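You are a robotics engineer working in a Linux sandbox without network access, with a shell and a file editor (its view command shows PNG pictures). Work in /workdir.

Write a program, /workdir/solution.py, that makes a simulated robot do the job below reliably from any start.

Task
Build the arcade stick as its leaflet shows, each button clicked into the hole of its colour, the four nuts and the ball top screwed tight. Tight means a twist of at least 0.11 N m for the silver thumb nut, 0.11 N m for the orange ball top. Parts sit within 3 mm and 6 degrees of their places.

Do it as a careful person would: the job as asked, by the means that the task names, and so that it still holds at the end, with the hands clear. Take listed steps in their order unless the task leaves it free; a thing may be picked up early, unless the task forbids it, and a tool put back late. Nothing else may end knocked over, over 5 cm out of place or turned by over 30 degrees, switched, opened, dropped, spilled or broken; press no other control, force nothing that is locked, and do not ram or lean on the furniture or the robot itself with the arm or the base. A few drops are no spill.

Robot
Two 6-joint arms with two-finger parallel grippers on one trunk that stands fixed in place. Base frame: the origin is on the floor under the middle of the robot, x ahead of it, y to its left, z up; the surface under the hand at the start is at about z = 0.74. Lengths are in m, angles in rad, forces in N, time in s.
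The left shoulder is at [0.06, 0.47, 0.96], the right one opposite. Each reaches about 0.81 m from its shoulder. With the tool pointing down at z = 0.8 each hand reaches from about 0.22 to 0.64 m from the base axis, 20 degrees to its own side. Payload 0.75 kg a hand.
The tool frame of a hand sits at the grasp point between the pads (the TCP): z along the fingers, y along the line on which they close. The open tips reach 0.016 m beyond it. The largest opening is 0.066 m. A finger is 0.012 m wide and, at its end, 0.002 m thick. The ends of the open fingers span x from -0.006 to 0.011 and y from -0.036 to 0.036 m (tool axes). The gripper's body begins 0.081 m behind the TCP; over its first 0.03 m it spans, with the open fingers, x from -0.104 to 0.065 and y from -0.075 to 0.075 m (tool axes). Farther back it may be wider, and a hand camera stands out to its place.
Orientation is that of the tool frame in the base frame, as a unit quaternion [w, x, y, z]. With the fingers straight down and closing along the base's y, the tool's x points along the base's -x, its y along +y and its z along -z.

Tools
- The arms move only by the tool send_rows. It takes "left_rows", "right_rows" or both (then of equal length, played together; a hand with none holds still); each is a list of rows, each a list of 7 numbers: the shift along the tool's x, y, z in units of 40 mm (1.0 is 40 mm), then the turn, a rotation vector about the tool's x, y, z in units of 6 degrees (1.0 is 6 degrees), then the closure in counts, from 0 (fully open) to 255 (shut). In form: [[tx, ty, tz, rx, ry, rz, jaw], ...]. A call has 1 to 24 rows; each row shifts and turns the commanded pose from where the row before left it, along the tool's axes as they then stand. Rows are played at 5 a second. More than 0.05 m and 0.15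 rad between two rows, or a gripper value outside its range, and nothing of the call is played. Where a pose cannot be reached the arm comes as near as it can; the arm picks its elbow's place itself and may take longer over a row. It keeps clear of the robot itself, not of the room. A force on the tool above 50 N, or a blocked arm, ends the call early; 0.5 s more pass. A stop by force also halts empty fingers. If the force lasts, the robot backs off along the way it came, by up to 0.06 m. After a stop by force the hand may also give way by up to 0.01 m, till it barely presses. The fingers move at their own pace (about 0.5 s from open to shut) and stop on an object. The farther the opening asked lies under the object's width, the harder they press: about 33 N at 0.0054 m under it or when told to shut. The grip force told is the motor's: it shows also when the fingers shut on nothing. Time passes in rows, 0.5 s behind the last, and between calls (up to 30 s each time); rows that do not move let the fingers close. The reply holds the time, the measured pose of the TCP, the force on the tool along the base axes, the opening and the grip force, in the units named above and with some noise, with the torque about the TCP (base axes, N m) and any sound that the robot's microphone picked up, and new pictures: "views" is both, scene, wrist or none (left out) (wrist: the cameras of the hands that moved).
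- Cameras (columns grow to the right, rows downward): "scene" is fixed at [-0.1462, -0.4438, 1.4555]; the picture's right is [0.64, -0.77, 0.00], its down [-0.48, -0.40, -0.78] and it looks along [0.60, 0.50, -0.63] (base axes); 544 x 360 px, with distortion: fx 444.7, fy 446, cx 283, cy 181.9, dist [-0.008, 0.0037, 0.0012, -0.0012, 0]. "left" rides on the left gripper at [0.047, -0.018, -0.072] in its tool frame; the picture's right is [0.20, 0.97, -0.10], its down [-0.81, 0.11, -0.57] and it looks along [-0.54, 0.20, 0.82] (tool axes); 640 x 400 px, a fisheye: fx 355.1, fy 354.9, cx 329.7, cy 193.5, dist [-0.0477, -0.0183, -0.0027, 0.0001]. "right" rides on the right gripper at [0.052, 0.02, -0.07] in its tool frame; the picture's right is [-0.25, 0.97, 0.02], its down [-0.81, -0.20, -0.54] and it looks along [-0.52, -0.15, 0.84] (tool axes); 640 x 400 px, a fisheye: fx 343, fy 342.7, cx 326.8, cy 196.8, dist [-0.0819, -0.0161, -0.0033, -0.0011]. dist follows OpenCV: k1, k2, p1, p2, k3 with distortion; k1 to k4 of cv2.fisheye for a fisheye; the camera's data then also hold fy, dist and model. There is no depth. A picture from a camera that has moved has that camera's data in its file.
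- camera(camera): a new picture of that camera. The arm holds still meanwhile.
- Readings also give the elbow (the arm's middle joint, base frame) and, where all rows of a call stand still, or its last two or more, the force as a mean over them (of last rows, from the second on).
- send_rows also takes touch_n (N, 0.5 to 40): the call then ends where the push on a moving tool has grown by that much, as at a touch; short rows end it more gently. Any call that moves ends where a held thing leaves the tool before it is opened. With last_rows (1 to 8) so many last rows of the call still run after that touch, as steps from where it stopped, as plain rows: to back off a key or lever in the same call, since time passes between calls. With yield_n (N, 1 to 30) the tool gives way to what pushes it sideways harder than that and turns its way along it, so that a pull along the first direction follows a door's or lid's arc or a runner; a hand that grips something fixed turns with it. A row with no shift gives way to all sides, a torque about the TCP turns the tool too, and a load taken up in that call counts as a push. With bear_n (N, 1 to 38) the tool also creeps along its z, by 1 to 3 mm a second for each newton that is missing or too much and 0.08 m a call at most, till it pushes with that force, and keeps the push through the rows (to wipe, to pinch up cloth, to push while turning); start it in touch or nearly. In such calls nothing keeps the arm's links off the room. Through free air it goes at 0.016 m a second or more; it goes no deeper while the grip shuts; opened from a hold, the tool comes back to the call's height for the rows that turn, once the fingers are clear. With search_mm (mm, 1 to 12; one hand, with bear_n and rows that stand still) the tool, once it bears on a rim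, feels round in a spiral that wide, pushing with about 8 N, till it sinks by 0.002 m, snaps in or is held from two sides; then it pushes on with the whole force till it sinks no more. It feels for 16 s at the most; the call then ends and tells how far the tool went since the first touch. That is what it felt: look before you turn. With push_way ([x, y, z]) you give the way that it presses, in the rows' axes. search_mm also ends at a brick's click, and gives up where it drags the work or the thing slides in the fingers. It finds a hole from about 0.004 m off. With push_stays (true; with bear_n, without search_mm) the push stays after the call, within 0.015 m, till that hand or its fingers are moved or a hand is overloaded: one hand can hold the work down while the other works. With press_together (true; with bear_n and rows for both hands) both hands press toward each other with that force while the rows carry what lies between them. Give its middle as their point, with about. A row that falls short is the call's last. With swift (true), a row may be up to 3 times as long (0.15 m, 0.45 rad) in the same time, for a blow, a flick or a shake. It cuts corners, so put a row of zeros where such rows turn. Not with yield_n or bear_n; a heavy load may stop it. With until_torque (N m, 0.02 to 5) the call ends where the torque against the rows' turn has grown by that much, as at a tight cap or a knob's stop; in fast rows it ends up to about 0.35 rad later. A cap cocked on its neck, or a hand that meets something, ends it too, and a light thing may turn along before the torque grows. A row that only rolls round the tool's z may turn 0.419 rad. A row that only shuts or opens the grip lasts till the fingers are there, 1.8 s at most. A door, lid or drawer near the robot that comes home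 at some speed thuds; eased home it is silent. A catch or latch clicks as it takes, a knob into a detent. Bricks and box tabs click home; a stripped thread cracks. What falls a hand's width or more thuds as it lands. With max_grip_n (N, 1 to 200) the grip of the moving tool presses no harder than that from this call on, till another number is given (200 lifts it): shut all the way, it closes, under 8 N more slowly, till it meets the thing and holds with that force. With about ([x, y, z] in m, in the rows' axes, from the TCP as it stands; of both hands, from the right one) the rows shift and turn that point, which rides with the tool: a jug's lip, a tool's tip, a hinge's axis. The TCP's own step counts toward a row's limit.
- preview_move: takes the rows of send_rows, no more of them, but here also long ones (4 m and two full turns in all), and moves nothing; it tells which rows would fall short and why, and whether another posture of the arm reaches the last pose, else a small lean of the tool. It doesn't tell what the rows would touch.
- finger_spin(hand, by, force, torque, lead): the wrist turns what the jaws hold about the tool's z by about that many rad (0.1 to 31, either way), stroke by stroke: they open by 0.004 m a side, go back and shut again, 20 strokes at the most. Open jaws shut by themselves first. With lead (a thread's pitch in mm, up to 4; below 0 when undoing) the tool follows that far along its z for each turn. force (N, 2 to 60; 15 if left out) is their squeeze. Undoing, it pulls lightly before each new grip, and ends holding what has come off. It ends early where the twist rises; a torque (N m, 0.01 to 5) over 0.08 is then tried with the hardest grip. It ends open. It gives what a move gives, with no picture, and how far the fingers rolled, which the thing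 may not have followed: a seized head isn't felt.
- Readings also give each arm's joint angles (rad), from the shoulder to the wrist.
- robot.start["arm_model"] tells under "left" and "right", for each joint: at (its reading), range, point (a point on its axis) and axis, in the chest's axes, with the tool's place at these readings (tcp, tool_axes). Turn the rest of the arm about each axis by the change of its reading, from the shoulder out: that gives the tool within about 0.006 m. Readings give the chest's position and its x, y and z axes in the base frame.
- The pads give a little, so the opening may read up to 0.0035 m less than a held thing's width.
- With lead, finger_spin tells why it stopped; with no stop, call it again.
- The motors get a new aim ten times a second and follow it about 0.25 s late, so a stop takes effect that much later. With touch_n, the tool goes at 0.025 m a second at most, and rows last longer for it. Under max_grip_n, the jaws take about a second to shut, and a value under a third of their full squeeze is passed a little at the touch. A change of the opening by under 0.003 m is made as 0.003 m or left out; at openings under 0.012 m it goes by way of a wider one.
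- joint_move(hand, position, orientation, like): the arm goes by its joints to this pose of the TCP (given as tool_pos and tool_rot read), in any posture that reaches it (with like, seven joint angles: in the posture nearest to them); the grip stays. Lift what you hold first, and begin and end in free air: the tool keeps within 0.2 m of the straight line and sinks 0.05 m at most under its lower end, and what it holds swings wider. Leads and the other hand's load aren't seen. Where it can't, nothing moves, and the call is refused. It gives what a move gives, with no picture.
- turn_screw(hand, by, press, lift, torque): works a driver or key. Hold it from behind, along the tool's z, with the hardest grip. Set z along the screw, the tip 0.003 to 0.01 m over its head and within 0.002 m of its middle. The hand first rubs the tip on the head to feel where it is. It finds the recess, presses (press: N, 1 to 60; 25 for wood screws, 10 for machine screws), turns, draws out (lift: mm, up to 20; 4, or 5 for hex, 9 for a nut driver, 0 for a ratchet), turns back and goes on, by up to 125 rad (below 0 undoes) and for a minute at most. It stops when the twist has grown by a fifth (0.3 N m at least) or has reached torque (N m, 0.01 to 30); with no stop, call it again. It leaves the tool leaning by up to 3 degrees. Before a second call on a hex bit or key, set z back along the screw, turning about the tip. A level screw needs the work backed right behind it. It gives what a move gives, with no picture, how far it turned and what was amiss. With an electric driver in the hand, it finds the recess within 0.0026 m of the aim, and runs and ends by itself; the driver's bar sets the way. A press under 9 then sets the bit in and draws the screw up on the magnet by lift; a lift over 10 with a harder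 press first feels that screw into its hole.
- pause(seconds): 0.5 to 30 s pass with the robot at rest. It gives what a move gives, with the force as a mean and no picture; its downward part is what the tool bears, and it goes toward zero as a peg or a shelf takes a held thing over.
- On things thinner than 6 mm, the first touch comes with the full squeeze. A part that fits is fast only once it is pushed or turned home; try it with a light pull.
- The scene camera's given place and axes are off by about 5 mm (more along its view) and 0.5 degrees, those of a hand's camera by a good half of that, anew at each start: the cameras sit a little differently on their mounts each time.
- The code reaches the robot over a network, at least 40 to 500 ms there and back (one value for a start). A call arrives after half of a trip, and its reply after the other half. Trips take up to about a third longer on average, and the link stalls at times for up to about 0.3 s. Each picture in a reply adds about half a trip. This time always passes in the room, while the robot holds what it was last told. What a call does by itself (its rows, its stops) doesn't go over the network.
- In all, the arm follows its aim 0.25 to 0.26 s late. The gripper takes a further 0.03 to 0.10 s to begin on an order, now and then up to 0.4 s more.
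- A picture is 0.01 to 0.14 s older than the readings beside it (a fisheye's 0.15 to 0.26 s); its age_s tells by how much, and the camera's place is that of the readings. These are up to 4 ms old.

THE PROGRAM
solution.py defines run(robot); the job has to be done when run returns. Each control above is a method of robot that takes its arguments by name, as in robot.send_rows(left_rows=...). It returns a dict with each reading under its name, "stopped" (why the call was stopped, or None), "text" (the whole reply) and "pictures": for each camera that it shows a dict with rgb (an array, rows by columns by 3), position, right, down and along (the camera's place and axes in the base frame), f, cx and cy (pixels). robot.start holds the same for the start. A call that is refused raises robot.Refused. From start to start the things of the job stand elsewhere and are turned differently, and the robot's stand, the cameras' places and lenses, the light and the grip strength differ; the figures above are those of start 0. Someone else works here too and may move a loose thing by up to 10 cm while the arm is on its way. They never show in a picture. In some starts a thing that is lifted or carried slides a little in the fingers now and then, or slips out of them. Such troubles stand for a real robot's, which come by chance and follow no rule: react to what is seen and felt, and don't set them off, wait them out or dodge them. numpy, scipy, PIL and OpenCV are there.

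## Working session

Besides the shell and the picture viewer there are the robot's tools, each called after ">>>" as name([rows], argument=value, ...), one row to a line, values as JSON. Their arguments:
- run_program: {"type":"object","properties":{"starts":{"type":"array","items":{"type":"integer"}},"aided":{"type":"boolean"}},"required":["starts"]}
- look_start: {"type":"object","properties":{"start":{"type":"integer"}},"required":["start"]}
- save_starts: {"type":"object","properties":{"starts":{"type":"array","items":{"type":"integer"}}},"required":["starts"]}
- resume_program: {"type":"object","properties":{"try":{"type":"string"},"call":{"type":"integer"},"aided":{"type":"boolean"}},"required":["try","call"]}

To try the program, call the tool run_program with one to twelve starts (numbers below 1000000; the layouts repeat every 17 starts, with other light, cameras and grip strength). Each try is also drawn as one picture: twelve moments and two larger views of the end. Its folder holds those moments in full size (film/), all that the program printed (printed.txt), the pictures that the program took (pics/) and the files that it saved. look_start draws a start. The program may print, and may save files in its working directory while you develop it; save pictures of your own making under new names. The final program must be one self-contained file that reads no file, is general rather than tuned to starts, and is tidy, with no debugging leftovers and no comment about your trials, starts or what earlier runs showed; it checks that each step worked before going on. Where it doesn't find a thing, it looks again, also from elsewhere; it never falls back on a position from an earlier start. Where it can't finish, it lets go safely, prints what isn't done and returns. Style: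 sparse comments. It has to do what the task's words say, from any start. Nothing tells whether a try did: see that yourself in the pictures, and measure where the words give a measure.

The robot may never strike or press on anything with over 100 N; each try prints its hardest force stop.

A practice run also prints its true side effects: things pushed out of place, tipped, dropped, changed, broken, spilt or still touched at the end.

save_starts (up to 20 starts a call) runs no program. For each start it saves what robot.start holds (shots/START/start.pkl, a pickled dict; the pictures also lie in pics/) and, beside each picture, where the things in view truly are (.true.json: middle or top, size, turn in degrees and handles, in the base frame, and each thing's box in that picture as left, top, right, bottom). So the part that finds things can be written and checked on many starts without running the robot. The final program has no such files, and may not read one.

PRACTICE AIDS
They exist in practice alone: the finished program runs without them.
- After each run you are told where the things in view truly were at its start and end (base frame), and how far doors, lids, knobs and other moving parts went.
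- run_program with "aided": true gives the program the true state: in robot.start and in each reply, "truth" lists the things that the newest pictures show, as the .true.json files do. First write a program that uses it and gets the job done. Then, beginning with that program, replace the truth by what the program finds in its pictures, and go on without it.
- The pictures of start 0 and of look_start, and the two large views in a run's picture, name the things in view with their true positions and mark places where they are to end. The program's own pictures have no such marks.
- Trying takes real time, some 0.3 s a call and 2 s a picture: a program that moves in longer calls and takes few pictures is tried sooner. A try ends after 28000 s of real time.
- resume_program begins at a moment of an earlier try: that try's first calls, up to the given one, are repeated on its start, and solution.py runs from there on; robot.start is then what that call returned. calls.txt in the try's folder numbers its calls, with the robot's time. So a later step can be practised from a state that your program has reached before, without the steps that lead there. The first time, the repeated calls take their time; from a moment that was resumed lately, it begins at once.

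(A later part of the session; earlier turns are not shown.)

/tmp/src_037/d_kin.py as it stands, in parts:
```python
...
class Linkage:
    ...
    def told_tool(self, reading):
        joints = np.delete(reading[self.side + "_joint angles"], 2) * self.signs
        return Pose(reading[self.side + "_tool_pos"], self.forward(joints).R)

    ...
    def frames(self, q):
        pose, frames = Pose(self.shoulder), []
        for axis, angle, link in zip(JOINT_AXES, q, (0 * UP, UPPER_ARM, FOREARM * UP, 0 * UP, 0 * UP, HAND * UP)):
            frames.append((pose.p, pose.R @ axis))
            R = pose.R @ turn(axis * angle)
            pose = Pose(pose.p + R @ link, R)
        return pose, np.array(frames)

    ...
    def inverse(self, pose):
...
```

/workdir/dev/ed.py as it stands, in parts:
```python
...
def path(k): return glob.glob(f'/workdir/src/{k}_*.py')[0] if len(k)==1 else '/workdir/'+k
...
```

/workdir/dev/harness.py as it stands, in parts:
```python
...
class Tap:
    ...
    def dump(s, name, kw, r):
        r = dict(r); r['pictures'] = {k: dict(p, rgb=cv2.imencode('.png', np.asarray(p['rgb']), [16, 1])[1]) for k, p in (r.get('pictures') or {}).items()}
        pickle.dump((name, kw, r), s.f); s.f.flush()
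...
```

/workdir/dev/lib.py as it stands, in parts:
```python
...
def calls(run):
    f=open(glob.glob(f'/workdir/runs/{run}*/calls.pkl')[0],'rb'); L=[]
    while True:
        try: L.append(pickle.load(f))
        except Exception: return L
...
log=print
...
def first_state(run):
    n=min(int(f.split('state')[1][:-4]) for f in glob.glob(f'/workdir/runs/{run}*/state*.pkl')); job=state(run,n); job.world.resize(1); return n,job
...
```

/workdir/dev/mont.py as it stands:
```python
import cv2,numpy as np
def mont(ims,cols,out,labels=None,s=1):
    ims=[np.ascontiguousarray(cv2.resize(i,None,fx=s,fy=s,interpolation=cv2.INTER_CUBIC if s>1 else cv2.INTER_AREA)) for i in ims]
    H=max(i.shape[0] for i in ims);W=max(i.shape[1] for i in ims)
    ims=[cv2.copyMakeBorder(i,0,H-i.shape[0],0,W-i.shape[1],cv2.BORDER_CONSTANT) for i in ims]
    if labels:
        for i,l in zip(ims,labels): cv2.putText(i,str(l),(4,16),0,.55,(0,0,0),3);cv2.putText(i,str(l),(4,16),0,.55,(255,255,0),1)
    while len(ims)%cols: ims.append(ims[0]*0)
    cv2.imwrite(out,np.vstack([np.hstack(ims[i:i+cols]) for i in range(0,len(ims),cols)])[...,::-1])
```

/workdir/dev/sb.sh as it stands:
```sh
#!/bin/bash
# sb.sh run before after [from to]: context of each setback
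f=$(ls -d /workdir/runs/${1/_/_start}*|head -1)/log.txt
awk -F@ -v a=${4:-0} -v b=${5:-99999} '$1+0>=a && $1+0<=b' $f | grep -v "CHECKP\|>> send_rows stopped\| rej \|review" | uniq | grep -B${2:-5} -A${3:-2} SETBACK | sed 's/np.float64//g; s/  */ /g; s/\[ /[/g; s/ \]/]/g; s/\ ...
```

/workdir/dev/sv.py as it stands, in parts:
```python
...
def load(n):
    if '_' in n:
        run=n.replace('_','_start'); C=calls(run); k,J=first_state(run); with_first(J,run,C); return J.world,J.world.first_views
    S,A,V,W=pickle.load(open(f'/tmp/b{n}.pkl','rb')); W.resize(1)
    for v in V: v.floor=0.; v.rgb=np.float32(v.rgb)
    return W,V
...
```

```bash
cd /workdir/dev && export OMP_NUM_THREADS=1 && cat > sw.py <<'E'
"table of all screw swings -> /tmp/SW.pkl"
from lib import *
import re
out=[]
for d in sorted(glob.glob('/workdir/runs/039*')+glob.glob('/workdir/runs/04[02-9]*')):
    run=d.split('/')[-1]
    if not os.path.exists(d+'/log.txt'): continue
    C=calls(run); n,job=first_state(run); cur=None
    if n>100: continue
    for l in open(d+'/log.txt'):
        w=l.split()
        if len(w)<2: continue
        if w[1]=='LEG': kind=w[2]
        if w[1]=='STROKES': cur=dict(run=run[:3]+'_'+run[-3:],kind=kind,side=w[2],lean=float(w[3]),sweep=float(w[4]),rows=[]); out.append(cur)
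        if w[1]=='swing':
            i=int(w[0].split('@')[0]); r=C[i][2]; s=cur['side']; a=job.arms[s=='right']; T=a.told_tool(r)
            off,creep=[[float(x) for x in m.split()] for m in re.findall(r'\[([^\]]*)\]',l)]
            cur['rows'].append(dict(i=i,turned=float(w[2]),a=float(w[3]),off=off,creep=creep,g=r[s+'_finger_force'],w=r[s+'_width'],F=np.array(r[s+'_force']),M=np.array(r[s+'_moment']),R=T.R,p=T.p,q=a.inverse(T),fr=a.frames(a.inverse(T))[1]))
pickle.dump(out,open('/tmp/SW.pkl','wb'))
E
python3 sw.py; python3 - <<'E'
import pickle,numpy as np
np.set_printoptions(precision=2,suppress=True,linewidth=200)
S=pickle.load(open('/tmp/SW.pkl','rb'))
L=[s for s in S if s['run']=='042_154' and s['rows']]
for s,sl in ((L[1],slice(43,49)),(L[1],slice(-6,None)),(L[6],slice(-9,None))):
    print(s['lean'],s['sweep'])
    for r in s['rows'][sl]:
        print(r['i'],r['a'],round(r['g']),r['w'],np.round(r['off'],1),r['F'].round(),r['M'],'tool',r['M']@r['R'],r['q'][3:],np.round(r['creep']))
E
cd ..; dev/sb.sh 042_154 3 0 0 300
```

```text
40.0 0.733
432 0.524 10 0.017 [ 0.3 -0.6  0.4] [-14.   8.   3.] [-0.06 -0.08  0.03] tool [-0.05 -0.09  0.  ] [-0.55  0.63  0.86] [-3.  4.]
435 0.4 31 0.0177 [ 0.6 -0.8 -0.2] [-12.   4.   3.] [ 0.01 -0.16  0.2 ] tool [-0.23 -0.09 -0.06] [-0.45  0.53  0.68] [-3.  5.]
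436 0.733 31 0.017 [ 0.4 -0.8 -0.4] [-16.   8.   5.] [ 0.03 -0.08  0.04] tool [-0.09  0.    0.03] [-0.63  0.85  1.09] [-3.  5.]
439 0.4 32 0.0167 [ 0.4 -0.8 -0.7] [-12.   5.   3.] [ 0.03 -0.11  0.25] tool [-0.24 -0.04 -0.12] [-0.44  0.52  0.66] [-4.  5.]
440 0.733 31 0.0177 [ 0.1 -0.8 -0.3] [-15.   6.   2.] [ 0.04 -0.01  0.28] tool [-0.2   0.04 -0.2 ] [-0.61  0.82  1.07] [-4.  5.]
443 0.1 31 0.0177 [-0.3 -0.1  0.3] [ 6. -5. -0.] [0.13 0.04 0.15] tool [-0.16  0.11 -0.06] [ 0.01  0.41 -0.01] [-4.  5.]
40.0 0.733
591 0.1 31 0.0174 [-0.5 -0.1 -0.1] [ 13. -11.   0.] [0.19 0.09 0.24] tool [-0.24  0.18 -0.11] [-0.02  0.4   0.02] [-6.  8.]
592 0.5 32 0.0174 [ 0.6 -0.3 -0.8] [-13.   6.   5.] [ 0.06 -0.12  0.02] tool [-0.11 -0.01  0.07] [-0.55  0.6   0.86] [-6.  8.]
593 0.733 31 0.0167 [ 0.2 -0.1 -0.4] [-16.   7.   4.] [-0.12  0.    0.29] tool [-0.16 -0.11 -0.25] [-0.65  0.83  1.1 ] [-6.  8.]
596 0.1 31 0.0174 [-0.   0.1  0.1] [10. -8.  0.] [-0.04 -0.09  0.16] tool [-0.12 -0.1  -0.1 ] [-0.02  0.38  0.02] [-6.  8.]
597 0.5 30 0.0174 [ 1.8 -0.2 -1.6] [-13.   6.   3.] [ 0.05 -0.13  0.08] tool [-0.16 -0.03  0.03] [-0.57  0.58  0.88] [-6.  8.]
598 0.733 31 0.0167 [ 0.7 -0.2 -0.6] [-14.   7.   4.] [0.05 0.03 0.23] tool [-0.14  0.06 -0.18] [-0.66  0.79  1.12] [-6.  8.]
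32.0 1.257
1008 0.4 30 0.0174 [-1.5 -0.1  0.8] [ 14. -12.  -4.] [0.15 0.01 0.05] tool [-0.14  0.07  0.03] [ 0.21  0.66 -0.38] [-1.  2.]
1009 0.8 31 0.0174 [ 0.2 -0.1 -0.2] [-12.   7.   3.] [0.01 0.01 0.26] tool [-0.14  0.02 -0.22] [-0.18  0.66  0.33] [-1.  2.]
1010 1.2 31 0.017 [ 0.4 -0.2 -0.6] [-16.   8.   2.] [ 0.01 -0.11  0.08] tool [-0.13 -0.03 -0.01] [-0.44  0.9   0.89] [-1.  2.]
1013 0.4 31 0.0174 [0.1 0.3 0. ] [ 13. -11.  -5.] [0.09 0.07 0.01] tool [-0.05  0.1   0.02] [ 0.22  0.66 -0.39] [-1.  2.]
1014 0.8 31 0.0174 [ 1.8  0.1 -1. ] [-14.   8.   2.] [-0.01 -0.13  0.23] tool [-0.2  -0.1  -0.15] [-0.18  0.65  0.32] [-1.  2.]
1015 1.2 31 0.0174 [ 1.2  0.1 -1.1] [-17.   8.   3.] [-0.01 -0.03  0.09] tool [-0.07 -0.02 -0.06] [-0.42  0.89  0.87] [-1.  2.]
1018 0.4 31 0.0174 [-1.7  0.   0.5] [ 13. -12.  -3.] [0.08 0.12 0.03] tool [-0.04  0.14 -0.01] [ 0.2   0.67 -0.36] [-1.  2.]
1019 0.8 32 0.0174 [ 0.6  0.  -0.9] [-12.   6.   1.] [-0.14 -0.08  0.22] tool [-0.09 -0.15 -0.21] [-0.19  0.66  0.34] [-1.  2.]
1020 1.2 31 0.017 [ 1.1 -0.3 -1.6] [-16.   8.   2.] [ 0.   -0.13  0.08] tool [-0.15 -0.05 -0.  ] [-0.43  0.92  0.88] [-1.  2.]
119@254 at [1.09 -1.81 19.36]
120@257 at [3.84 -1.22 19.44]
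121@262 at [0.34 -0.81 18.97]
123@265 SETBACK the left arm: stopped in row 4 (left hand): the force on the tool passed its limit at 50 N (the readings
```

```bash
cd /workdir && wc -l src/*.py
```

```text
    94 src/a_base.py
   119 src/b_shapes.py
   155 src/c_view.py
    97 src/d_kin.py
   124 src/e_parts.py
    52 src/f_calib.py
   478 src/g_find.py
   190 src/h_arm.py
   193 src/i_plan.py
   209 src/j_hands.py
   270 src/k_job.py
  1981 total
```

```bash
cd /workdir && cat src/k_job.py
```

```text
# For each threaded part: its pitch, its free turns, and the squeeze (N) for running it down and for tightening it.
THREADS = {"nut": (0.8 * MM, 5.1, 11, 200), "ball": (1.0 * MM, 4.9, 10, 19)}
TIGHT, SLIPPING, FULL_SQUEEZE = 0.18, 0.14, 30
PRESSES = (12, 24, 32, 39, 45)
# After each look, two tries to enter a part: how widely to rub, and how far ahead of the seen place (mm).
TRIES = vec(((1.5, 0), (2.5, 0)), ((2, -0.8), (2.5, 1)), ((3, -2), (3, 2))) * MM


class Step:
    """A part's place on the case, and the heights (mm) above it at which it meets its guide and is let go."""

    def __init__(self, kind, place, level, entry, release):
        self.kind, self.place, self.entry, self.release = kind, vec(*place, level), entry * UP, release * UP
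        self.thing, self.done = None, False

    @property
    def placed(self):
        return self.thing is not None and self.thing.seat is not None


def leaflet():
    """The steps stage by stage; within a stage the order is free."""
    top = RIM + PLATE
    buttons = [Step(colour, place, top - 20.3, 20.3, 12) for colour, place in HOLES]
    return [[Step("board", PINS, PIN_BED, 10, 0)], [Step("lever", SEAT, FLOOR, 10, 0)],
            [Step("panel", (0, 0), RIM, 13.5, 0)], [Step("nut", stud, top, 10.5, 4.5) for stud in STUDS[::-1]],
            buttons[:8], buttons[8:], [Step("sleeve", SEAT, FLOOR + COLLAR_TOP, 34.5, 20)],
            [Step("washer", SEAT, top, 27.5, 8)], [Step("ball", SEAT, FLOOR + SHOULDER, 10, 5)]]


class Job(Hands):
    def __init__(self, robot):
        super().__init__(robot)
        self.stages, self.astray = leaflet(), False

    def build(self):
        for attempt in range(3):
            try:
                if self.world.backdrop is None:
                    self.survey()
            except SETBACKS:
                if attempt == 2:
                    raise
        for stage in self.stages:
            waiting, troubles, upset = [step for step in stage if not step.done], 0, None
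            while waiting:
                try:
                    if upset is not None:
                        self.recover(upset.kind)
                    upset = None
                    checkpoint(self)  # DEV
                    self.mount(waiting[0])
                    waiting.pop(0).done = True
                except SETBACKS as trouble:
                    print(f"Setback: {trouble}")
                    setback(self, trouble)  # DEV
                    troubles, upset = troubles + 1, upset or waiting[0]
                    self.astray |= type(trouble) is not Trouble
                    if troubles > 9 + len(stage):
                        raise
                    if troubles % 3 == 0:
                        waiting.append(waiting.pop(0))

    def mount(self, step):
        for arm in self.arms:
            arm.check_step()
        if not step.placed:
            step.thing = self.bring(step)
        if step.kind in BUTTONS:
            self.click(step.thing)
        elif step.kind in SCREWED:
            self.screw(step.thing)
        else:
            self.inspect(step.thing)

    def empty_hands(self):
        """Takes back what is still held to where it came from, and lifts the fingers clear."""
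        arm = self.busy
        if arm is not None and arm.holding:
            arm.move(arm.drawn_in(arm.tool + 0.04 * UP), pace=0.015)
            self.put_down(arm, arm.origin)
        elif arm is not None:
            if arm.load is not None:
                arm.load.pose, arm.load, self.astray = arm.origin, None, True
            self.let_go(arm)

    def recover(self, kind):
        if self.busy is not None:
            self.poor_views.append(self.busy.last_view.pose.p)
        self.empty_hands()
        if self.astray:
            kinds = BUTTONS if kind in BUTTONS else (kind,)
            vacant = [step for step in sum(self.stages, []) if step.kind in kinds and not step.placed]
            self.look_around(kind, [Pose(step.place * self.world.size) for step in vacant])
            self.astray = False

    def retire(self):
        for _ in range(3):
            try:
                self.empty_hands()
                return self.engage(None)
            except SETBACKS as trouble:
                print(f"Setback: {trouble}")

    def bring(self, step):
        """Puts a part of the step's kind on its seat, unless one has fallen there."""
        world, seat = self.world, Pose(step.place * self.world.size)
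        things = [thing for thing in world.of_kind(step.kind) if thing.seat is None]
        if not things:
            raise Astray(f"no loose {step.kind} was found")
        for thing in things:
            off = (world.case.pose @ seat).inv @ thing.pose
            askew = wrap(off.yaw, 2 * np.pi / SYMMETRY.get(step.kind, 360))
            if norm(off.p[:2]) < 3 * MM and off.p[2] < (step.release[2] + 3) * MM and max(off.tilt, abs(askew)) < 0.1:
                thing.seat = flat_pose(seat.p, off.yaw - askew)
                return thing
        leg = self.fetch(things, world.case.pose @ seat + step.release * world.size)
        thing, seat = leg.arm.load, Pose(seat.p, world.case.pose.R.T @ leg.end.R)
        leg.arm.fitted = thing
        self.lower(leg.arm, seat, step.entry * world.size, step.release * world.size)
        self.let_go(leg.arm)
        thing.seat, thing.pose = seat, world.case.pose @ seat
        return thing

    def lower(self, arm, seat, entry, release):
        """Lines the load up over its seat by sight and lowers it past the height at which it meets its guide."""
        world, thing, deep = self.world, arm.load, (release - entry)[2] + 3 * MM
        # The sleeve and the washer have to pass the shaft's threaded tip before they meet their guide.
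        rises = {"sleeve": vec(14, 4), "washer": vec(17, 5)}.get(thing.kind, vec(4)) * MM

        def mouth():
            return world.case.pose @ seat @ arm.hold.inv + entry

        def height():
            log('  at', (arm.tool(FINGERTIP) - mouth()(FINGERTIP)) / MM)  # DEV
            return (arm.tool.p - mouth().p)[2]

        for tries in TRIES:
            if thing is world.panel:
                self.travel(arm, mouth() + 0.045 * UP)
                self.check_hold(arm, arm.look())
            else:
                view = self.view_work(arm, world.case.pose(seat.p), mouth())
                self.check_hold(arm, view)
                world.follow_work(view, thing)
            self.travel(arm, mouth() + max(0.014, rises[0] + 4 * MM) * UP)
            for width, ahead in tries:
                goal = mouth() + ahead * unit(np.cross(mouth().R[:, 1], UP))
                for rise in rises:
                    arm.reach(goal + rise * UP, 1.2 * MM, 2)
                    height()  # DEV
                arm.move(goal - MM * UP, pace=0.004, free=False, push=1.5)
                if height() > -2 * MM:
                    arm.rub(goal, width)
                if height() < -MM:
                    arm.move(goal - entry + release, pace=0.004, free=False, push=2)
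                    if height() > min(deep, -3.8 * MM):
                        arm.rub(goal, width)
                    if height() < deep:
                        return
                arm.move(goal + 8 * MM * UP, pace=0.01)
        raise Trouble(f"the {thing.name} did not go in")

    def click(self, thing):
        """Presses a button with the shut fingertips, harder and harder, until it is heard to snap in."""
        arm, goal = plan_press(self.world, self.arms, thing, self.busy)
        arm.jaw, arm.fitted = 4 * MM, thing
        self.travel(arm, goal + 0.014 * UP)
        arm.reach(goal + 5 * MM * UP, 2 * MM, 2)
        for force in PRESSES:
            off = arm.tool(FINGERTIP) - goal(FINGERTIP)
            if not -9 * MM < off[2] < 12 * MM:
                break
            reply = arm.move(goal, pace=0.004, free=False, push=force)
            off = arm.tool(FINGERTIP) - goal(FINGERTIP)
            log('  pressed', force, off / MM, reply[arm.side + '_force'], round((np.pi - goal.tilt) / DEG))  # DEV
            if thing.clicked or max(norm(off[:2]), off[2]) > 5 * MM or norm(reply[arm.side + "_force"]) > 42:
                break
        arm.move(goal + (0.02 + max(off[2], 0)) * UP, pace=0.01)
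        if not -9 * MM < off[2] < 5 * MM:
            thing.seat = None
            raise Astray(f"the {thing.name} is not in its hole")
        # A button that has twice borne the hardest press without a sound was home already.
        thing.pressed += abs(off).max() < 5 * MM
        if not thing.clicked and thing.pressed < 2:
            raise Trouble(f"the {thing.name} did not click")

    def screw(self, thing):
        """Runs a part down its thread with a light grip that slips if it seats, then tightens it step by step."""
        world, (pitch, turns, light, firm) = self.world, THREADS[thing.kind]
        arm, grip, yaw, sweep = plan_strokes(world, self.arms, thing)
        log('STROKES', arm.side, grip.lean / DEG, sweep)  # DEV
        home, length, row, twists = thing.pose.p, turns * 2 * np.pi, 0.2 if grip.lean else 0.42, [0.0] * 3

        def frame(angle):
            rise = pitch * max(length - turned - angle, 0) / (2 * np.pi)
            return flat_pose(world.case.pose(thing.seat.p) + rise * UP, yaw - angle)

        def follow():
            """The case creeps on the mat, but the part is always midway between the pads."""
            across = arm.tool.R[:, 1] * FLAT
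            world.put_work(world.face.pose + across * (across @ (arm.tool(grip.pad) - thing.pose.p)))

        def swing(start, end, tool, step, back=0 * UP, **options):
            angles = np.linspace(start, end, int(abs(end - start) / step) + 2)[1:]
            reply = arm.move(*[frame(a) @ tool + back * a / sweep for a in angles], pace=1, swift=True, **options)
            if end: log('  swing', turned, end, (frame(end) @ tool).inv(arm.tool.p) / MM, reply[arm.side + '_finger_force'], reply[arm.side + '_moment'][2], (thing.pose.p - home)[:2] / MM)  # DEV
            return reply[arm.side + "_moment"][2]

        def resists(twist):
            return np.mean(twists[-3:]) > twist and min(twists[-3:]) > twist / 2

        def tight():
            return min(twists[-2:]) > TIGHT or firm > FULL_SQUEEZE and resists(SLIPPING)

        arm.jaw, turned = grip.opening, thing.turned
        self.travel(arm, frame(0) @ grip.tool + 8 * MM * UP)
        arm.reach(frame(0) @ grip.tool, 1.5 * MM)
        limit = max(turned, length) + 8 * np.pi
        while True:
            running, angle = turned < length - 0.3, 0.0
            arm.grip(0, max_grip_n=light if running else firm)
            if abs(arm.opening + MM - grip.width) > 4 * MM:
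                thing.seat, thing.turned = None, 0.0
                raise Astray(f"the {thing.name} is not on its thread")
            follow()
            held = frame(0).inv @ arm.tool
            if running:
                angle = min(sweep, length - turned)
                thing.turned += angle
                arm.drags.append(swing(0, angle, held, row, 0.15 * (home - thing.pose.p) * FLAT, free=False))
            while not running and angle < sweep - 0.1 and not tight():
                if firm < FULL_SQUEEZE and twists[-1] < TIGHT and resists(SLIPPING / 2):
                    firm *= 1.3
                    arm.grip(0, max_grip_n=firm)
                start, angle = angle, min(angle + (0.1 if twists[-1] > TIGHT else 0.4), sweep)
                twists.append(swing(start, angle, held, row, free=False) - np.median(arm.drags))
            follow()
            thing.turned = turned = turned + angle
            if tight() or turned > limit:
                break
            swing(angle, 0, grip.tool, max(row, 0.3), jaw=grip.opening)
            log('  back', (frame(0) @ grip.tool).inv(arm.tool.p) / MM)  # DEV
            if norm(arm.tool.p - (frame(0) @ grip.tool).p) > 3.5 * MM:
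                arm.reach(frame(0) @ grip.tool, 2.5 * MM, 2)
        self.let_go(arm)
        if not tight():
            raise Trouble(f"the {thing.name} did not get tight")
        print(f"The {thing.name} is tight at {np.mean(twists[-2:]):.2f} N m.")
        world.follow_work(self.view_work(arm, thing.pose.p, arm.tool))

    def inspect(self, thing):
        arm = min(self.arms, key=lambda arm: norm(arm.shoulder - thing.middle) + 0.08 * (arm is not self.busy))
        arm.jaw = WIDEST
        if not self.world.seated(self.view_work(arm, thing.middle), thing):
            thing.seat = None
            raise Astray(f"the {thing.name} does not sit in its place")


def run(robot):
    job = Job(robot)
    try:
        job.build()
    except SETBACKS as trouble:
        print(f"Giving up: {trouble}")
    job.retire()
    undone = [step.kind for step in sum(job.stages, []) if not step.done]
    print("Not done: " + ", ".join(undone) if undone else "The arcade stick is assembled.")
```

```bash
cd /workdir && cat src/h_arm.py src/i_plan.py
```

```text
WIDEST, PICTURE_AGE = 0.066, 0.35
SAG = vec(0, -18, -8, 0, 0, 0) * 1e-3
FRICTION = vec(5.5, 13, 8, 2.5, 3, 6) * 1e-3
STIFFNESS = vec(43, 265, 227, 10.4, 60, 10.4)


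class Trouble(Exception):
    """A step did not work out and has to be looked at again."""


class Astray(Trouble):
    """Things may not be where they were believed to be."""


# A picture that shows too little can also make a fit break down.
SETBACKS = (Trouble, ValueError, IndexError, cv2.error)


class Arm(Linkage):
    """Moves one arm by true poses, aiming beyond them by what its soft joints are learnt to lag."""

    def __init__(self, robot, side):
        super().__init__(robot.start, side)
        self.robot, self.jaw, self.drags = robot, WIDEST, []
        self.load = self.hold = self.grasp = self.origin = self.last_view = self.fitted = None
        self.read(robot.start)
        self.lag = np.c_[SAG, FRICTION]
        self.lag_doubt = np.tile(np.diag([4e-3, 1e-3]) ** 2, (6, 1, 1))
        self.aim, self.in_step = self.q + SAG, False

    def read(self, reply):
        self.q, self.opening = self.inverse(self.told_tool(reply)), reply[self.side + "_width"]

    @property
    def tool(self):
        return self.forward(self.q + self.offsets)

    @property
    def holding(self):
        return self.load is not None and self.opening > 3 * MM

    def call(self, control, **arguments):
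        try:
            reply = getattr(self.robot, control)(**arguments)
        except self.robot.Refused as refusal:
            self.lose_step()
            raise Trouble(f"the {self.side} arm refused: {refusal}") from None
        self.read(reply)
        if self.fitted is not None:
            self.fitted.clicked |= any(sound in reply["text"].partition("heard")[2] for sound in ("snap", "click"))
        return reply

    def send(self, rows, **options):
        closure = int(np.clip(round(255 * (1 - self.jaw / WIDEST)), 0, 255))
        return self.call("send_rows", **{self.side + "_rows": [[*map(float, row), closure] for row in rows]}, **options)

    def lose_step(self):
        self.aim, self.in_step = self.q + self.lag[:, 0], False
        self.lag_doubt[:, 0, 0] += 0.01 ** 2

    def check_step(self):
        """Over many rows the robot's own aim drifts from the one reckoned here, which shows as a growing lag."""
        self.in_step &= abs(self.lag[:, 0] - SAG).max() < 0.014

    def jump(self, goal):
        """Goes there by the joints, after which the robot's own aim is known again."""
        aim = self.inverse(goal) - self.offsets + SAG
        pose = self.forward(aim)
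        self.call("joint_move", hand=self.side, position=pose.p.tolist(),
                  orientation=np.roll(Rotation.from_matrix(pose.R).as_quat(), 1).tolist(),
                  like=np.insert(aim * self.signs, 2, 0).tolist())
        self.aim, self.in_step, self.lag[:, 0] = aim, True, SAG

    def course(self, start, goal, pace):
        """Joint angles that take the tool along a straight line while the wrist's joints turn evenly."""
        ends = [self.inverse(pose) for pose in (start, goal)]
        count = int(max(norm(goal.p - start.p), 0.3 * abs(ends[1] - ends[0]).max()) / pace) + 1
        course = np.linspace(*ends, count + 1)[1:]
        for q, point in zip(course, np.linspace(start.p, goal.p, count + 1)[1:-1]):
            for free in (3, 3, 2, 2):
                tool, frames = self.frames(q)
                levers = np.cross(frames[:free, 1], tool.p - frames[:free, 0])
                q[:free] += np.linalg.lstsq(levers.T, point - tool.p, rcond=0.02)[0]
                q[2] = max(q[2], STRAIGHTEST)
        return course - self.offsets

    def rows_to(self, aim, swift):
        aim = np.clip(aim, JOINT_LOW - JOINT_SPARE, JOINT_HIGH + JOINT_SPARE)
        step = self.forward(self.aim).inv @ self.forward(aim)
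        count = int(max(norm(step.p) / 0.048, norm(turn_of(step.R)) / (0.43 if swift else 0.145))) + 1
        poses = [self.forward(q) for q in np.linspace(self.aim, aim, count + 1)]
        self.aim = aim
        steps = [a.inv @ b for a, b in zip(poses, poses[1:])]
        return [np.r_[step.p / 0.04, turn_of(step.R) / (6 * DEG)] for step in steps]

    def give(self, q, force):
        """How far the joints yield when the fingertips push with this force."""
        tool, frames = self.frames(q + self.offsets)
        return (np.cross(tool(FINGERTIP) - frames[:, 0], force) * frames[:, 1]).sum(1) / STIFFNESS

    def play(self, aims, jaw=None, **options):
        """Sends joint aims as rows, after setting the jaw if one is given."""
        rows = [row for aim in aims for row in self.rows_to(aim, "swift" in options)]
        if jaw is not None:
            self.jaw, rows = jaw, [np.zeros(6)] + rows
        for start in range(0, len(rows), 24):
            reply = self.send(rows[start:start + 24], **options)
            if reply["stopped"] or "short" in reply["text"]:
                self.lose_step()
                bumped = reply["stopped"] and "left the tool" not in reply["stopped"]
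                raise (Astray if bumped else Trouble)(f"the {self.side} arm: {reply['stopped'] or 'out of reach'}")
            if self.load is not None and not self.holding:
                raise Trouble(f"the {self.load.name} slipped out of the fingers")
        return reply

    def rub(self, goal, width):
        """While the arm bears down, the wrist alone sweeps the fingertips over a small square about the goal."""
        tool, frames = self.frames(self.q + self.offsets)
        levers = np.cross(frames[3:5, 1], tool(FINGERTIP) - frames[3:5, 0])[:, :2]
        middle, off = self.aim.copy(), goal(FINGERTIP) - tool(FINGERTIP)
        middle[3:5] = self.q[3:5] + self.lag[3:5, 0] + np.linalg.solve(levers.T, off[:2])
        slow = np.r_[-1, np.linspace(-1, 1, 20), -0.3, 0]
        fast = np.r_[0, np.resize([1, 1, -1, -1], 20), 0, 0]
        sweep = np.c_[slow, fast] * (width / norm(levers) + self.lag[3:5, 1])
        return self.play([middle + np.r_[0, 0, 0, turns, 0] for turns in sweep])

    def move(self, *goals, pace=0.04, free=True, push=0.0, **options):
        course = [q for a, b in zip((self.tool,) + goals, goals) for q in self.course(a, b, pace)]
        before, turning, way, aims = self.q, self.q, np.zeros(6), []
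        for q in course:
            moved = abs(q - turning) > 6e-4
            way, turning = np.where(moved, np.sign(q - turning), way), np.where(moved, q, turning)
            aims.append(q + self.lag[:, 0] + way * self.lag[:, 1])
        aims.insert(-1, aims[-1] - 0.5 * way * self.lag[:, 1])
        forces = np.linspace(0, push, int(push / 4 + 1.9))[1:]
        aims += [aims[-1] + self.give(course[-1], -UP * force) for force in forces]
        reply = self.play(aims, **options)
        if free:
            self.learn_lag(course[-1] - self.q, way, abs(course[-1] - before)[:5].max())
        return reply

    def reach(self, goal, tolerance, tries=4):
        """Comes down on the goal until it is met or blocked; always from above, so that the friction repeats."""
        lag = self.lag.copy()
        for attempt in range(tries):
            if norm((self.tool(FINGERTIP) - goal(FINGERTIP)) / (tolerance, tolerance, 1.5 * MM)) < 1:
                break
            self.move(goal + 3 * MM * UP, goal, pace=0.01)
            if (self.tool.p - goal.p)[2] > (4 if attempt else 9) * MM:
                self.lag = lag
                break

    def learn_lag(self, shortfall, way, travel):
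        self.lag_doubt[:, 0, 0] += (8e-4 + 0.02 * min(travel, 0.3)) ** 2
        self.lag_doubt[:, 1, 1] += 1.5e-4 ** 2
        effect = np.c_[np.ones(6), way]
        spread = np.einsum("jab,jb->ja", self.lag_doubt, effect)
        gain = spread / ((spread * effect).sum(1) + (2e-3 + 0.02 * min(travel, 0.1)) ** 2)[:, None] * abs(way)[:, None]
        self.lag += gain * np.clip(shortfall, -0.015, 0.015)[:, None]
        self.lag[:, 1] = np.clip(self.lag[:, 1], 0.4 * FRICTION, 2 * FRICTION)
        self.lag_doubt -= gain[:, :, None] * spread[:, None, :]

    def grip(self, opening, **options):
        self.jaw = opening
        return self.send([np.zeros(6)], **options)

    def gaze(self, R, point, distance, aside=0.0):
        """The tool's pose, turned by R, that shows the point in the free band above the fingertips."""
        return Pose(point - R @ self.mount(distance * unit(vec(aside, -0.41, 1))), R)

    def look(self):
        time.sleep(PICTURE_AGE)
        view = self.view(self.robot.camera(camera=self.side)["pictures"][self.side], self.opening)
        view.mask_fingers()
        self.q, self.last_view = view.joints, view
        return view

    def outlook(self):
        """A view in the tool's frame, to tell what the fingers and the load would hide."""
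        view = copy.copy(self.last_view)
        view.tool, view.pose, view.opening = Pose(), self.mount, max(self.jaw, self.opening)
        view.mask_fingers()
        return view.without([self.hold(solid) for solid in self.load.shape.solids] if self.load else [], 3)


def hand_pose(point, yaw, lean=0.0):
    """Fingers down, the camera looking along yaw, the tips leaning that way by lean."""
    return Pose(point, turn(UP * yaw) @ turn(EY * (np.pi - lean)))


LEANS = np.array([0, 8, 16, 24, 32, 40, 46, 52, 58, 64, -12, -24, -36, -46, -56]) * DEG
CROSS_LEANS = vec(-88, -70, 76, 88) * DEG
RELAY_COST, STROKE_STEP = 2.5, 6 * DEG
CASE_PIECES = ([box((a[0], 0.97 * b[0]), (a[1], 0.97 * b[1]), (RIM,)) for a, b in sides((-125, 125), (-80, 80), 0)]
               + [ring(3, STUD_TOP, stud, 6) for stud in STUDS] + [box((-125, 125), (-80, 80), (FLOOR,))])


class Grip:
    """A way to hold a part: where the pads meet it (mm), how wide it is there and how the hand stands to it."""

    def __init__(self, size, point, width, yaw, lean, pad, spare=7, cost=0.0, final=True):
        self.point, self.width, self.lean, self.cost, self.final = vec(*point) * size, width * size, lean, cost, final
        self.opening = min(self.width + 2 * spare * MM, WIDEST)
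        self.pad = vec(pad[0], 0, pad[1]) * MM
        self.tool = hand_pose(self.point, yaw, lean) @ Pose(-self.pad)


def hole_grips(size):
    """Grips on the panel with each finger in a hole; the nearer to its middle, the better."""
    holes = [vec(*place, PLATE / 2) for _, place in HOLES[:6]]
    pairs = [((a + b) / 2, a - b) for a, b in itertools.permutations(holes, 2)]
    return [Grip(size, middle, norm(span) - 28.5, heading(span) + np.pi / 2, lean, (3, 10), cost=norm(middle) / 15)
            for middle, span in pairs for lean in LEANS if norm(span) < 78 and norm(middle) < 25]


def grips_of(kind, size, toppled=False):
    if kind == "panel":
        return hole_grips(size)
    if kind == "board":
        return ([Grip(size, (0, 0, 8 + 2.5 * abs(np.sin(lean))), 30, yaw, lean, (3, 13.5))
                 for yaw in (0, np.pi) for lean in LEANS]
                + [Grip(size, (0, y, 8), 44, np.pi / 2, lean, (3, 13.5), 5, 0.7, False)
                   for y in (-11.5, 11.5) for lean in LEANS])
    if kind == "lever":
        return ([Grip(size, (0, 0, 23), 52, 0, lean, (3, 12)) for lean in LEANS]
                + [Grip(size, (0, 0, 20), 52, 0, lean, (3, 12), final=False) for lean in CROSS_LEANS if toppled]
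                + [Grip(size, (0, 0, 62), 9, yaw * DEG, lean, (2, 8), 10, 2)
                   for yaw in range(0, 90, 15) for lean in LEANS])
    height, width, pad = {"nut": (10, 19, (3, 11.5)), "ball": (17, 34.2, (2, 9)), "sleeve": (24, 13, (3, 12.5)),
                          "washer": (1, 36, (3, 13)), "white": (21.2, 27, (3, 12))}.get(kind, (21.2, 33, (3, 12)))
    # Leaning far back, the camera sees a nut end-on and cannot tell how deep it sits in the fingers.
    grips = [Grip(size, (0, 0, height), width, 0, lean, pad, final=kind != "nut" or lean > -0.5) for lean in LEANS]
    if kind in SCREWED:
        grips[0] = Grip(size, (0, 0, height), width, 0, 0, (0, pad[1]))
    if toppled:
        grips += [Grip(size, (0, 0, height), width, 0, lean, pad, final=False) for lean in CROSS_LEANS]
    if toppled and kind != "sleeve":
        height, width = (8.5, width) if kind == "nut" else (10, width - 3.8)
        grips += [Grip(size, (0, 0, height), width, 0, lean * DEG, pad, final=False) for lean in range(108, 253, 9)]
    return grips


@functools.lru_cache(64)
def hand_points(opening):
    """Points on the hand in the tool frame, each with the radius that it stands for."""
    solids = finger_solids(opening)
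    shares = vec(0, 0.1, 0.2, 0.35, 0.5, 0.75, 1)[:, None, None]
    tips = np.vstack([np.vstack(solid[:4] + shares * (solid[4:] - solid[:4])) for solid in solids[:2]])
    rail, camera = box((-13, 13), np.linspace(-64, 64, 7), (-86,)), box((34, 52), (-16, 0, 16), (-81,))
    wrist = box((-24, 22), (-18, 18), (-115, -140, -165, -190, -210))
    body = np.vstack([rail, camera, wrist, box((-50, -72, -94), (-11, 11), (-114,))]) * MM
    fingers = np.vstack([tips, *solids[2:]])
    return np.vstack([fingers, body]), np.r_[np.zeros(len(fingers)), np.full(len(body), 18 * MM)]


class Room:
    """The things as upright prisms, for keeping the hand and its load clear of them."""

    def __init__(self, world, handled=None):
        self.world, prisms = world, []
        for thing in world.things:
            solids = [] if thing is handled else thing.solids
            if thing is world.case:
                solids = [thing.pose(solid * world.size) for solid in CASE_PIECES]
            normals = turn(UP * thing.squared.yaw)[:2] @ ring(1, 0, count=12).T
            prisms += [(normals, (solid[:, :2] @ normals).max(0), solid[:, 2].max()) for solid in solids]
        self.normals, self.offsets, self.tops = (np.array(column) for column in zip(*prisms))

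    def gaps(self, points, radii):
        near = ((points[0, :2] @ self.normals - self.offsets).max(1) < 0.25) & (self.tops > points[:, 2].min() - 0.03)
        beside = (self.normals[near].transpose(2, 0, 1) @ points[:, :2].T - self.offsets[near].T[..., None]).max(0)
        gaps = np.maximum(beside - radii, points[:, 2] - radii - self.tops[near, None]).min(0, initial=1)
        (behind, _, high), (ahead, _, over) = self.world.backdrop.inv(points).T, (points - PEDESTAL_EDGE).T
        leaflet, pedestal, bench = 0.2 * high - behind + 0.01, np.maximum(ahead - 0.2 * over, over), high + (radii == 0)
        return np.minimum(gaps, np.min([leaflet, pedestal, bench], axis=0) - radii)

    def crowding(self, tool, opening, above=-1.0):
        """A cost for how close things come to those parts of the hand that are so far above the fingertips."""
        points, radii = hand_points(opening)
        points = tool(points)
        gap = self.gaps(points, radii)[points[:, 2] > tool(FINGERTIP)[2] + above].min()
        missed = sum((miss.R[:, 1] @ tool.R[:, 1]) ** 4 for miss in self.world.misses if norm(miss.p - tool.p) < 0.015)
        return np.inf if gap < 0 else 4 * np.exp(-gap / (3 * MM)) + 2 * missed

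    def clear(self, arm, poses, margin):
        points, radii = hand_points(arm.jaw if arm.load is None else arm.opening)
        if arm.load is not None:
            corners = np.vstack(arm.load.shape.solids)
            spans = [np.linspace(along.min(), along.max(), 2 + int(np.ptp(along) / 0.02)) for along in corners.T]
            load = arm.hold(box(*spans))
            points, radii = np.vstack([points, load]), np.r_[radii, np.zeros(len(load))]
        return all(self.gaps(pose(points), radii).min() > margin for pose in poses)


def strain(arm, tools):
    """How awkward poses are for an arm; infinite where they are out of reach."""
    spare = LONGEST - np.maximum(arm.stretch(tools), arm.stretch(tools + 0.04 * UP))
    margins = arm.margins(tools)
    cost = ((np.pi - tools.tilt) ** 2 * 3 + np.exp(-spare.clip(0) / 0.012) + 0.1 * (np.pi - margins[..., 5])
            + np.exp(-margins.clip(0) / vec(0.03, 0.03, 0.03, 0.25, 0.25, 0.25)).sum(-1))
    return np.where((spare > 3 * MM) & (margins.min(-1) > 0), cost, np.inf)


def ways(room, arms, kind, pose, grips):
    """For each arm and grip that can hold the part at this pose: the cost, and the pose turned to suit."""
    lying, middle = np.sin(pose.tilt) > 0.5, room.world.shapes[kind].middle
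    count = 2 if lying else SYMMETRY.get(kind, 24)
    turns = pose.R @ np.array([turn(EY * flip) @ turn(UP * 2 * np.pi * k / count) for k in range(count)
                               for flip in ((0, np.pi) if lying and kind == "sleeve" else (0,))])
    places, found = pose(middle) - turns @ middle, {}
    for arm, grip in itertools.product(arms, grips):
        costs = strain(arm, Pose(places + turns @ grip.tool.p, turns @ grip.tool.R)) + grip.cost
        best = (np.inf, None)
        for k in np.argsort(costs):
            if costs[k] + 0.1 < best[0]:
                turned = Pose(places[k], turns[k])
                best = min(best, (costs[k] + room.crowding(turned @ grip.tool, grip.opening), turned), key=first)
        if best[1] is not None:
            found[arm, grip] = best
    return found


class Leg:
    """One arm takes a part from a start to an end with one grip; onward is the cost of the legs that follow."""

    def __init__(self, starts, ends, onward=0.0):
        self.cost, self.final = np.inf, not onward
        for key, (cost, start) in starts.items():
            if key in ends and cost + ends[key][0] + onward < self.cost:
                (self.arm, self.grip), self.start, self.end = key, start, ends[key][1]
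                self.cost = cost + ends[key][0] + onward


def plan_leg(world, arms, thing, goal):
    """The first leg of the cheapest way to the goal, which may lead over bare spots of the mat."""
    room, kind, detour = Room(world, thing), thing.kind, RELAY_COST * (2 if thing.kind == "ball" else 1)
    grips = grips_of(kind, world.size, thing.toppled)
    starts = ways(room, arms, kind, thing.squared, grips)
    ends = ways(room, arms, kind, goal, [grip for grip in grips if grip.final])
    best = Leg(starts, ends)
    if thing is world.panel or not starts or not ends:
        return best
    giver, taker = (min(found, key=lambda key: found[key][0]) for found in (starts, ends))
    if best.cost <= starts[giver][0] + ends[taker][0] + detour:
        return best
    spots = world.bare_spots(thing, [giver[0], taker[0]])
    stops = [ways(room, arms, kind, spot, grips) for spot, _ in spots]
    tolls = np.array([detour + cost for _, cost in spots])
    onward = tolls + [Leg(stop, ends).cost for stop in stops]
    between = np.array([[Leg(stop, other).cost for other in stops] for stop in stops])
    for _ in range(min(len(stops), 2)):
        onward = np.minimum(onward, tolls + (between + onward).min(1))
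    return min([best] + [Leg(starts, stop, rest) for stop, rest in zip(stops, onward)], key=lambda leg: leg.cost)


def plan_strokes(world, arms, thing):
    """The arm and grip that turn a part farthest at a stroke, the part's heading at its start, and its sweep."""
    room, place, options = Room(world, thing), world.case.pose(thing.seat.p), []
    yaws = -STROKE_STEP * np.arange(round(2 * np.pi / STROKE_STEP))
    turns = np.array([turn(UP * yaw) for yaw in yaws])
    for arm, grip in itertools.product(arms, grips_of(thing.kind, world.size)):
        tools = Pose(place + turns @ grip.tool.p, turns @ grip.tool.R)
        joints = arm.inverse(tools)
        good = np.isfinite(strain(arm, tools)) & (arm.stretch(tools) < LONGEST - 8 * MM)
        good[good] = [room.crowding(Pose(p, R), grip.opening, 0.01) < 1 for p, R in zip(tools.p[good], tools.R[good])]
        linked = good & np.roll(good, -1) & (abs(np.roll(joints, -1, 0) - joints).max(1) < 3 * STROKE_STEP)
        for run, in ndimage.find_objects(ndimage.label(np.tile(linked, 2))[0]):
            sweep = (run.stop - run.start) * STROKE_STEP
            options.append((1 / sweep + 0.6 * grip.lean ** 2, (arm, grip, -run.start * STROKE_STEP, sweep)))
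    if not options:
        raise Trouble(f"no hand can turn the {thing.kind}")
    return min(options, key=first)[1]


def plan_press(world, arms, thing, handy):
    """The arm and pose that bear on a button most nearly upright; the wrist is stiff only in the arm's own plane."""
    room, top, options = Room(world, thing), thing.pose(2 * thing.shape.middle), []
    for arm, lean in itertools.product(arms, LEANS[LEANS >= 0]):
        pose = hand_pose(top, heading(top - arm.shoulder), lean) @ Pose(-FINGERTIP - EX * 5 * MM * np.sign(lean))
        options.append((strain(arm, pose) + room.crowding(pose, 0) + 0.7 * (arm is not handy), (arm, pose)))
    return min(options, key=first)[1]
```

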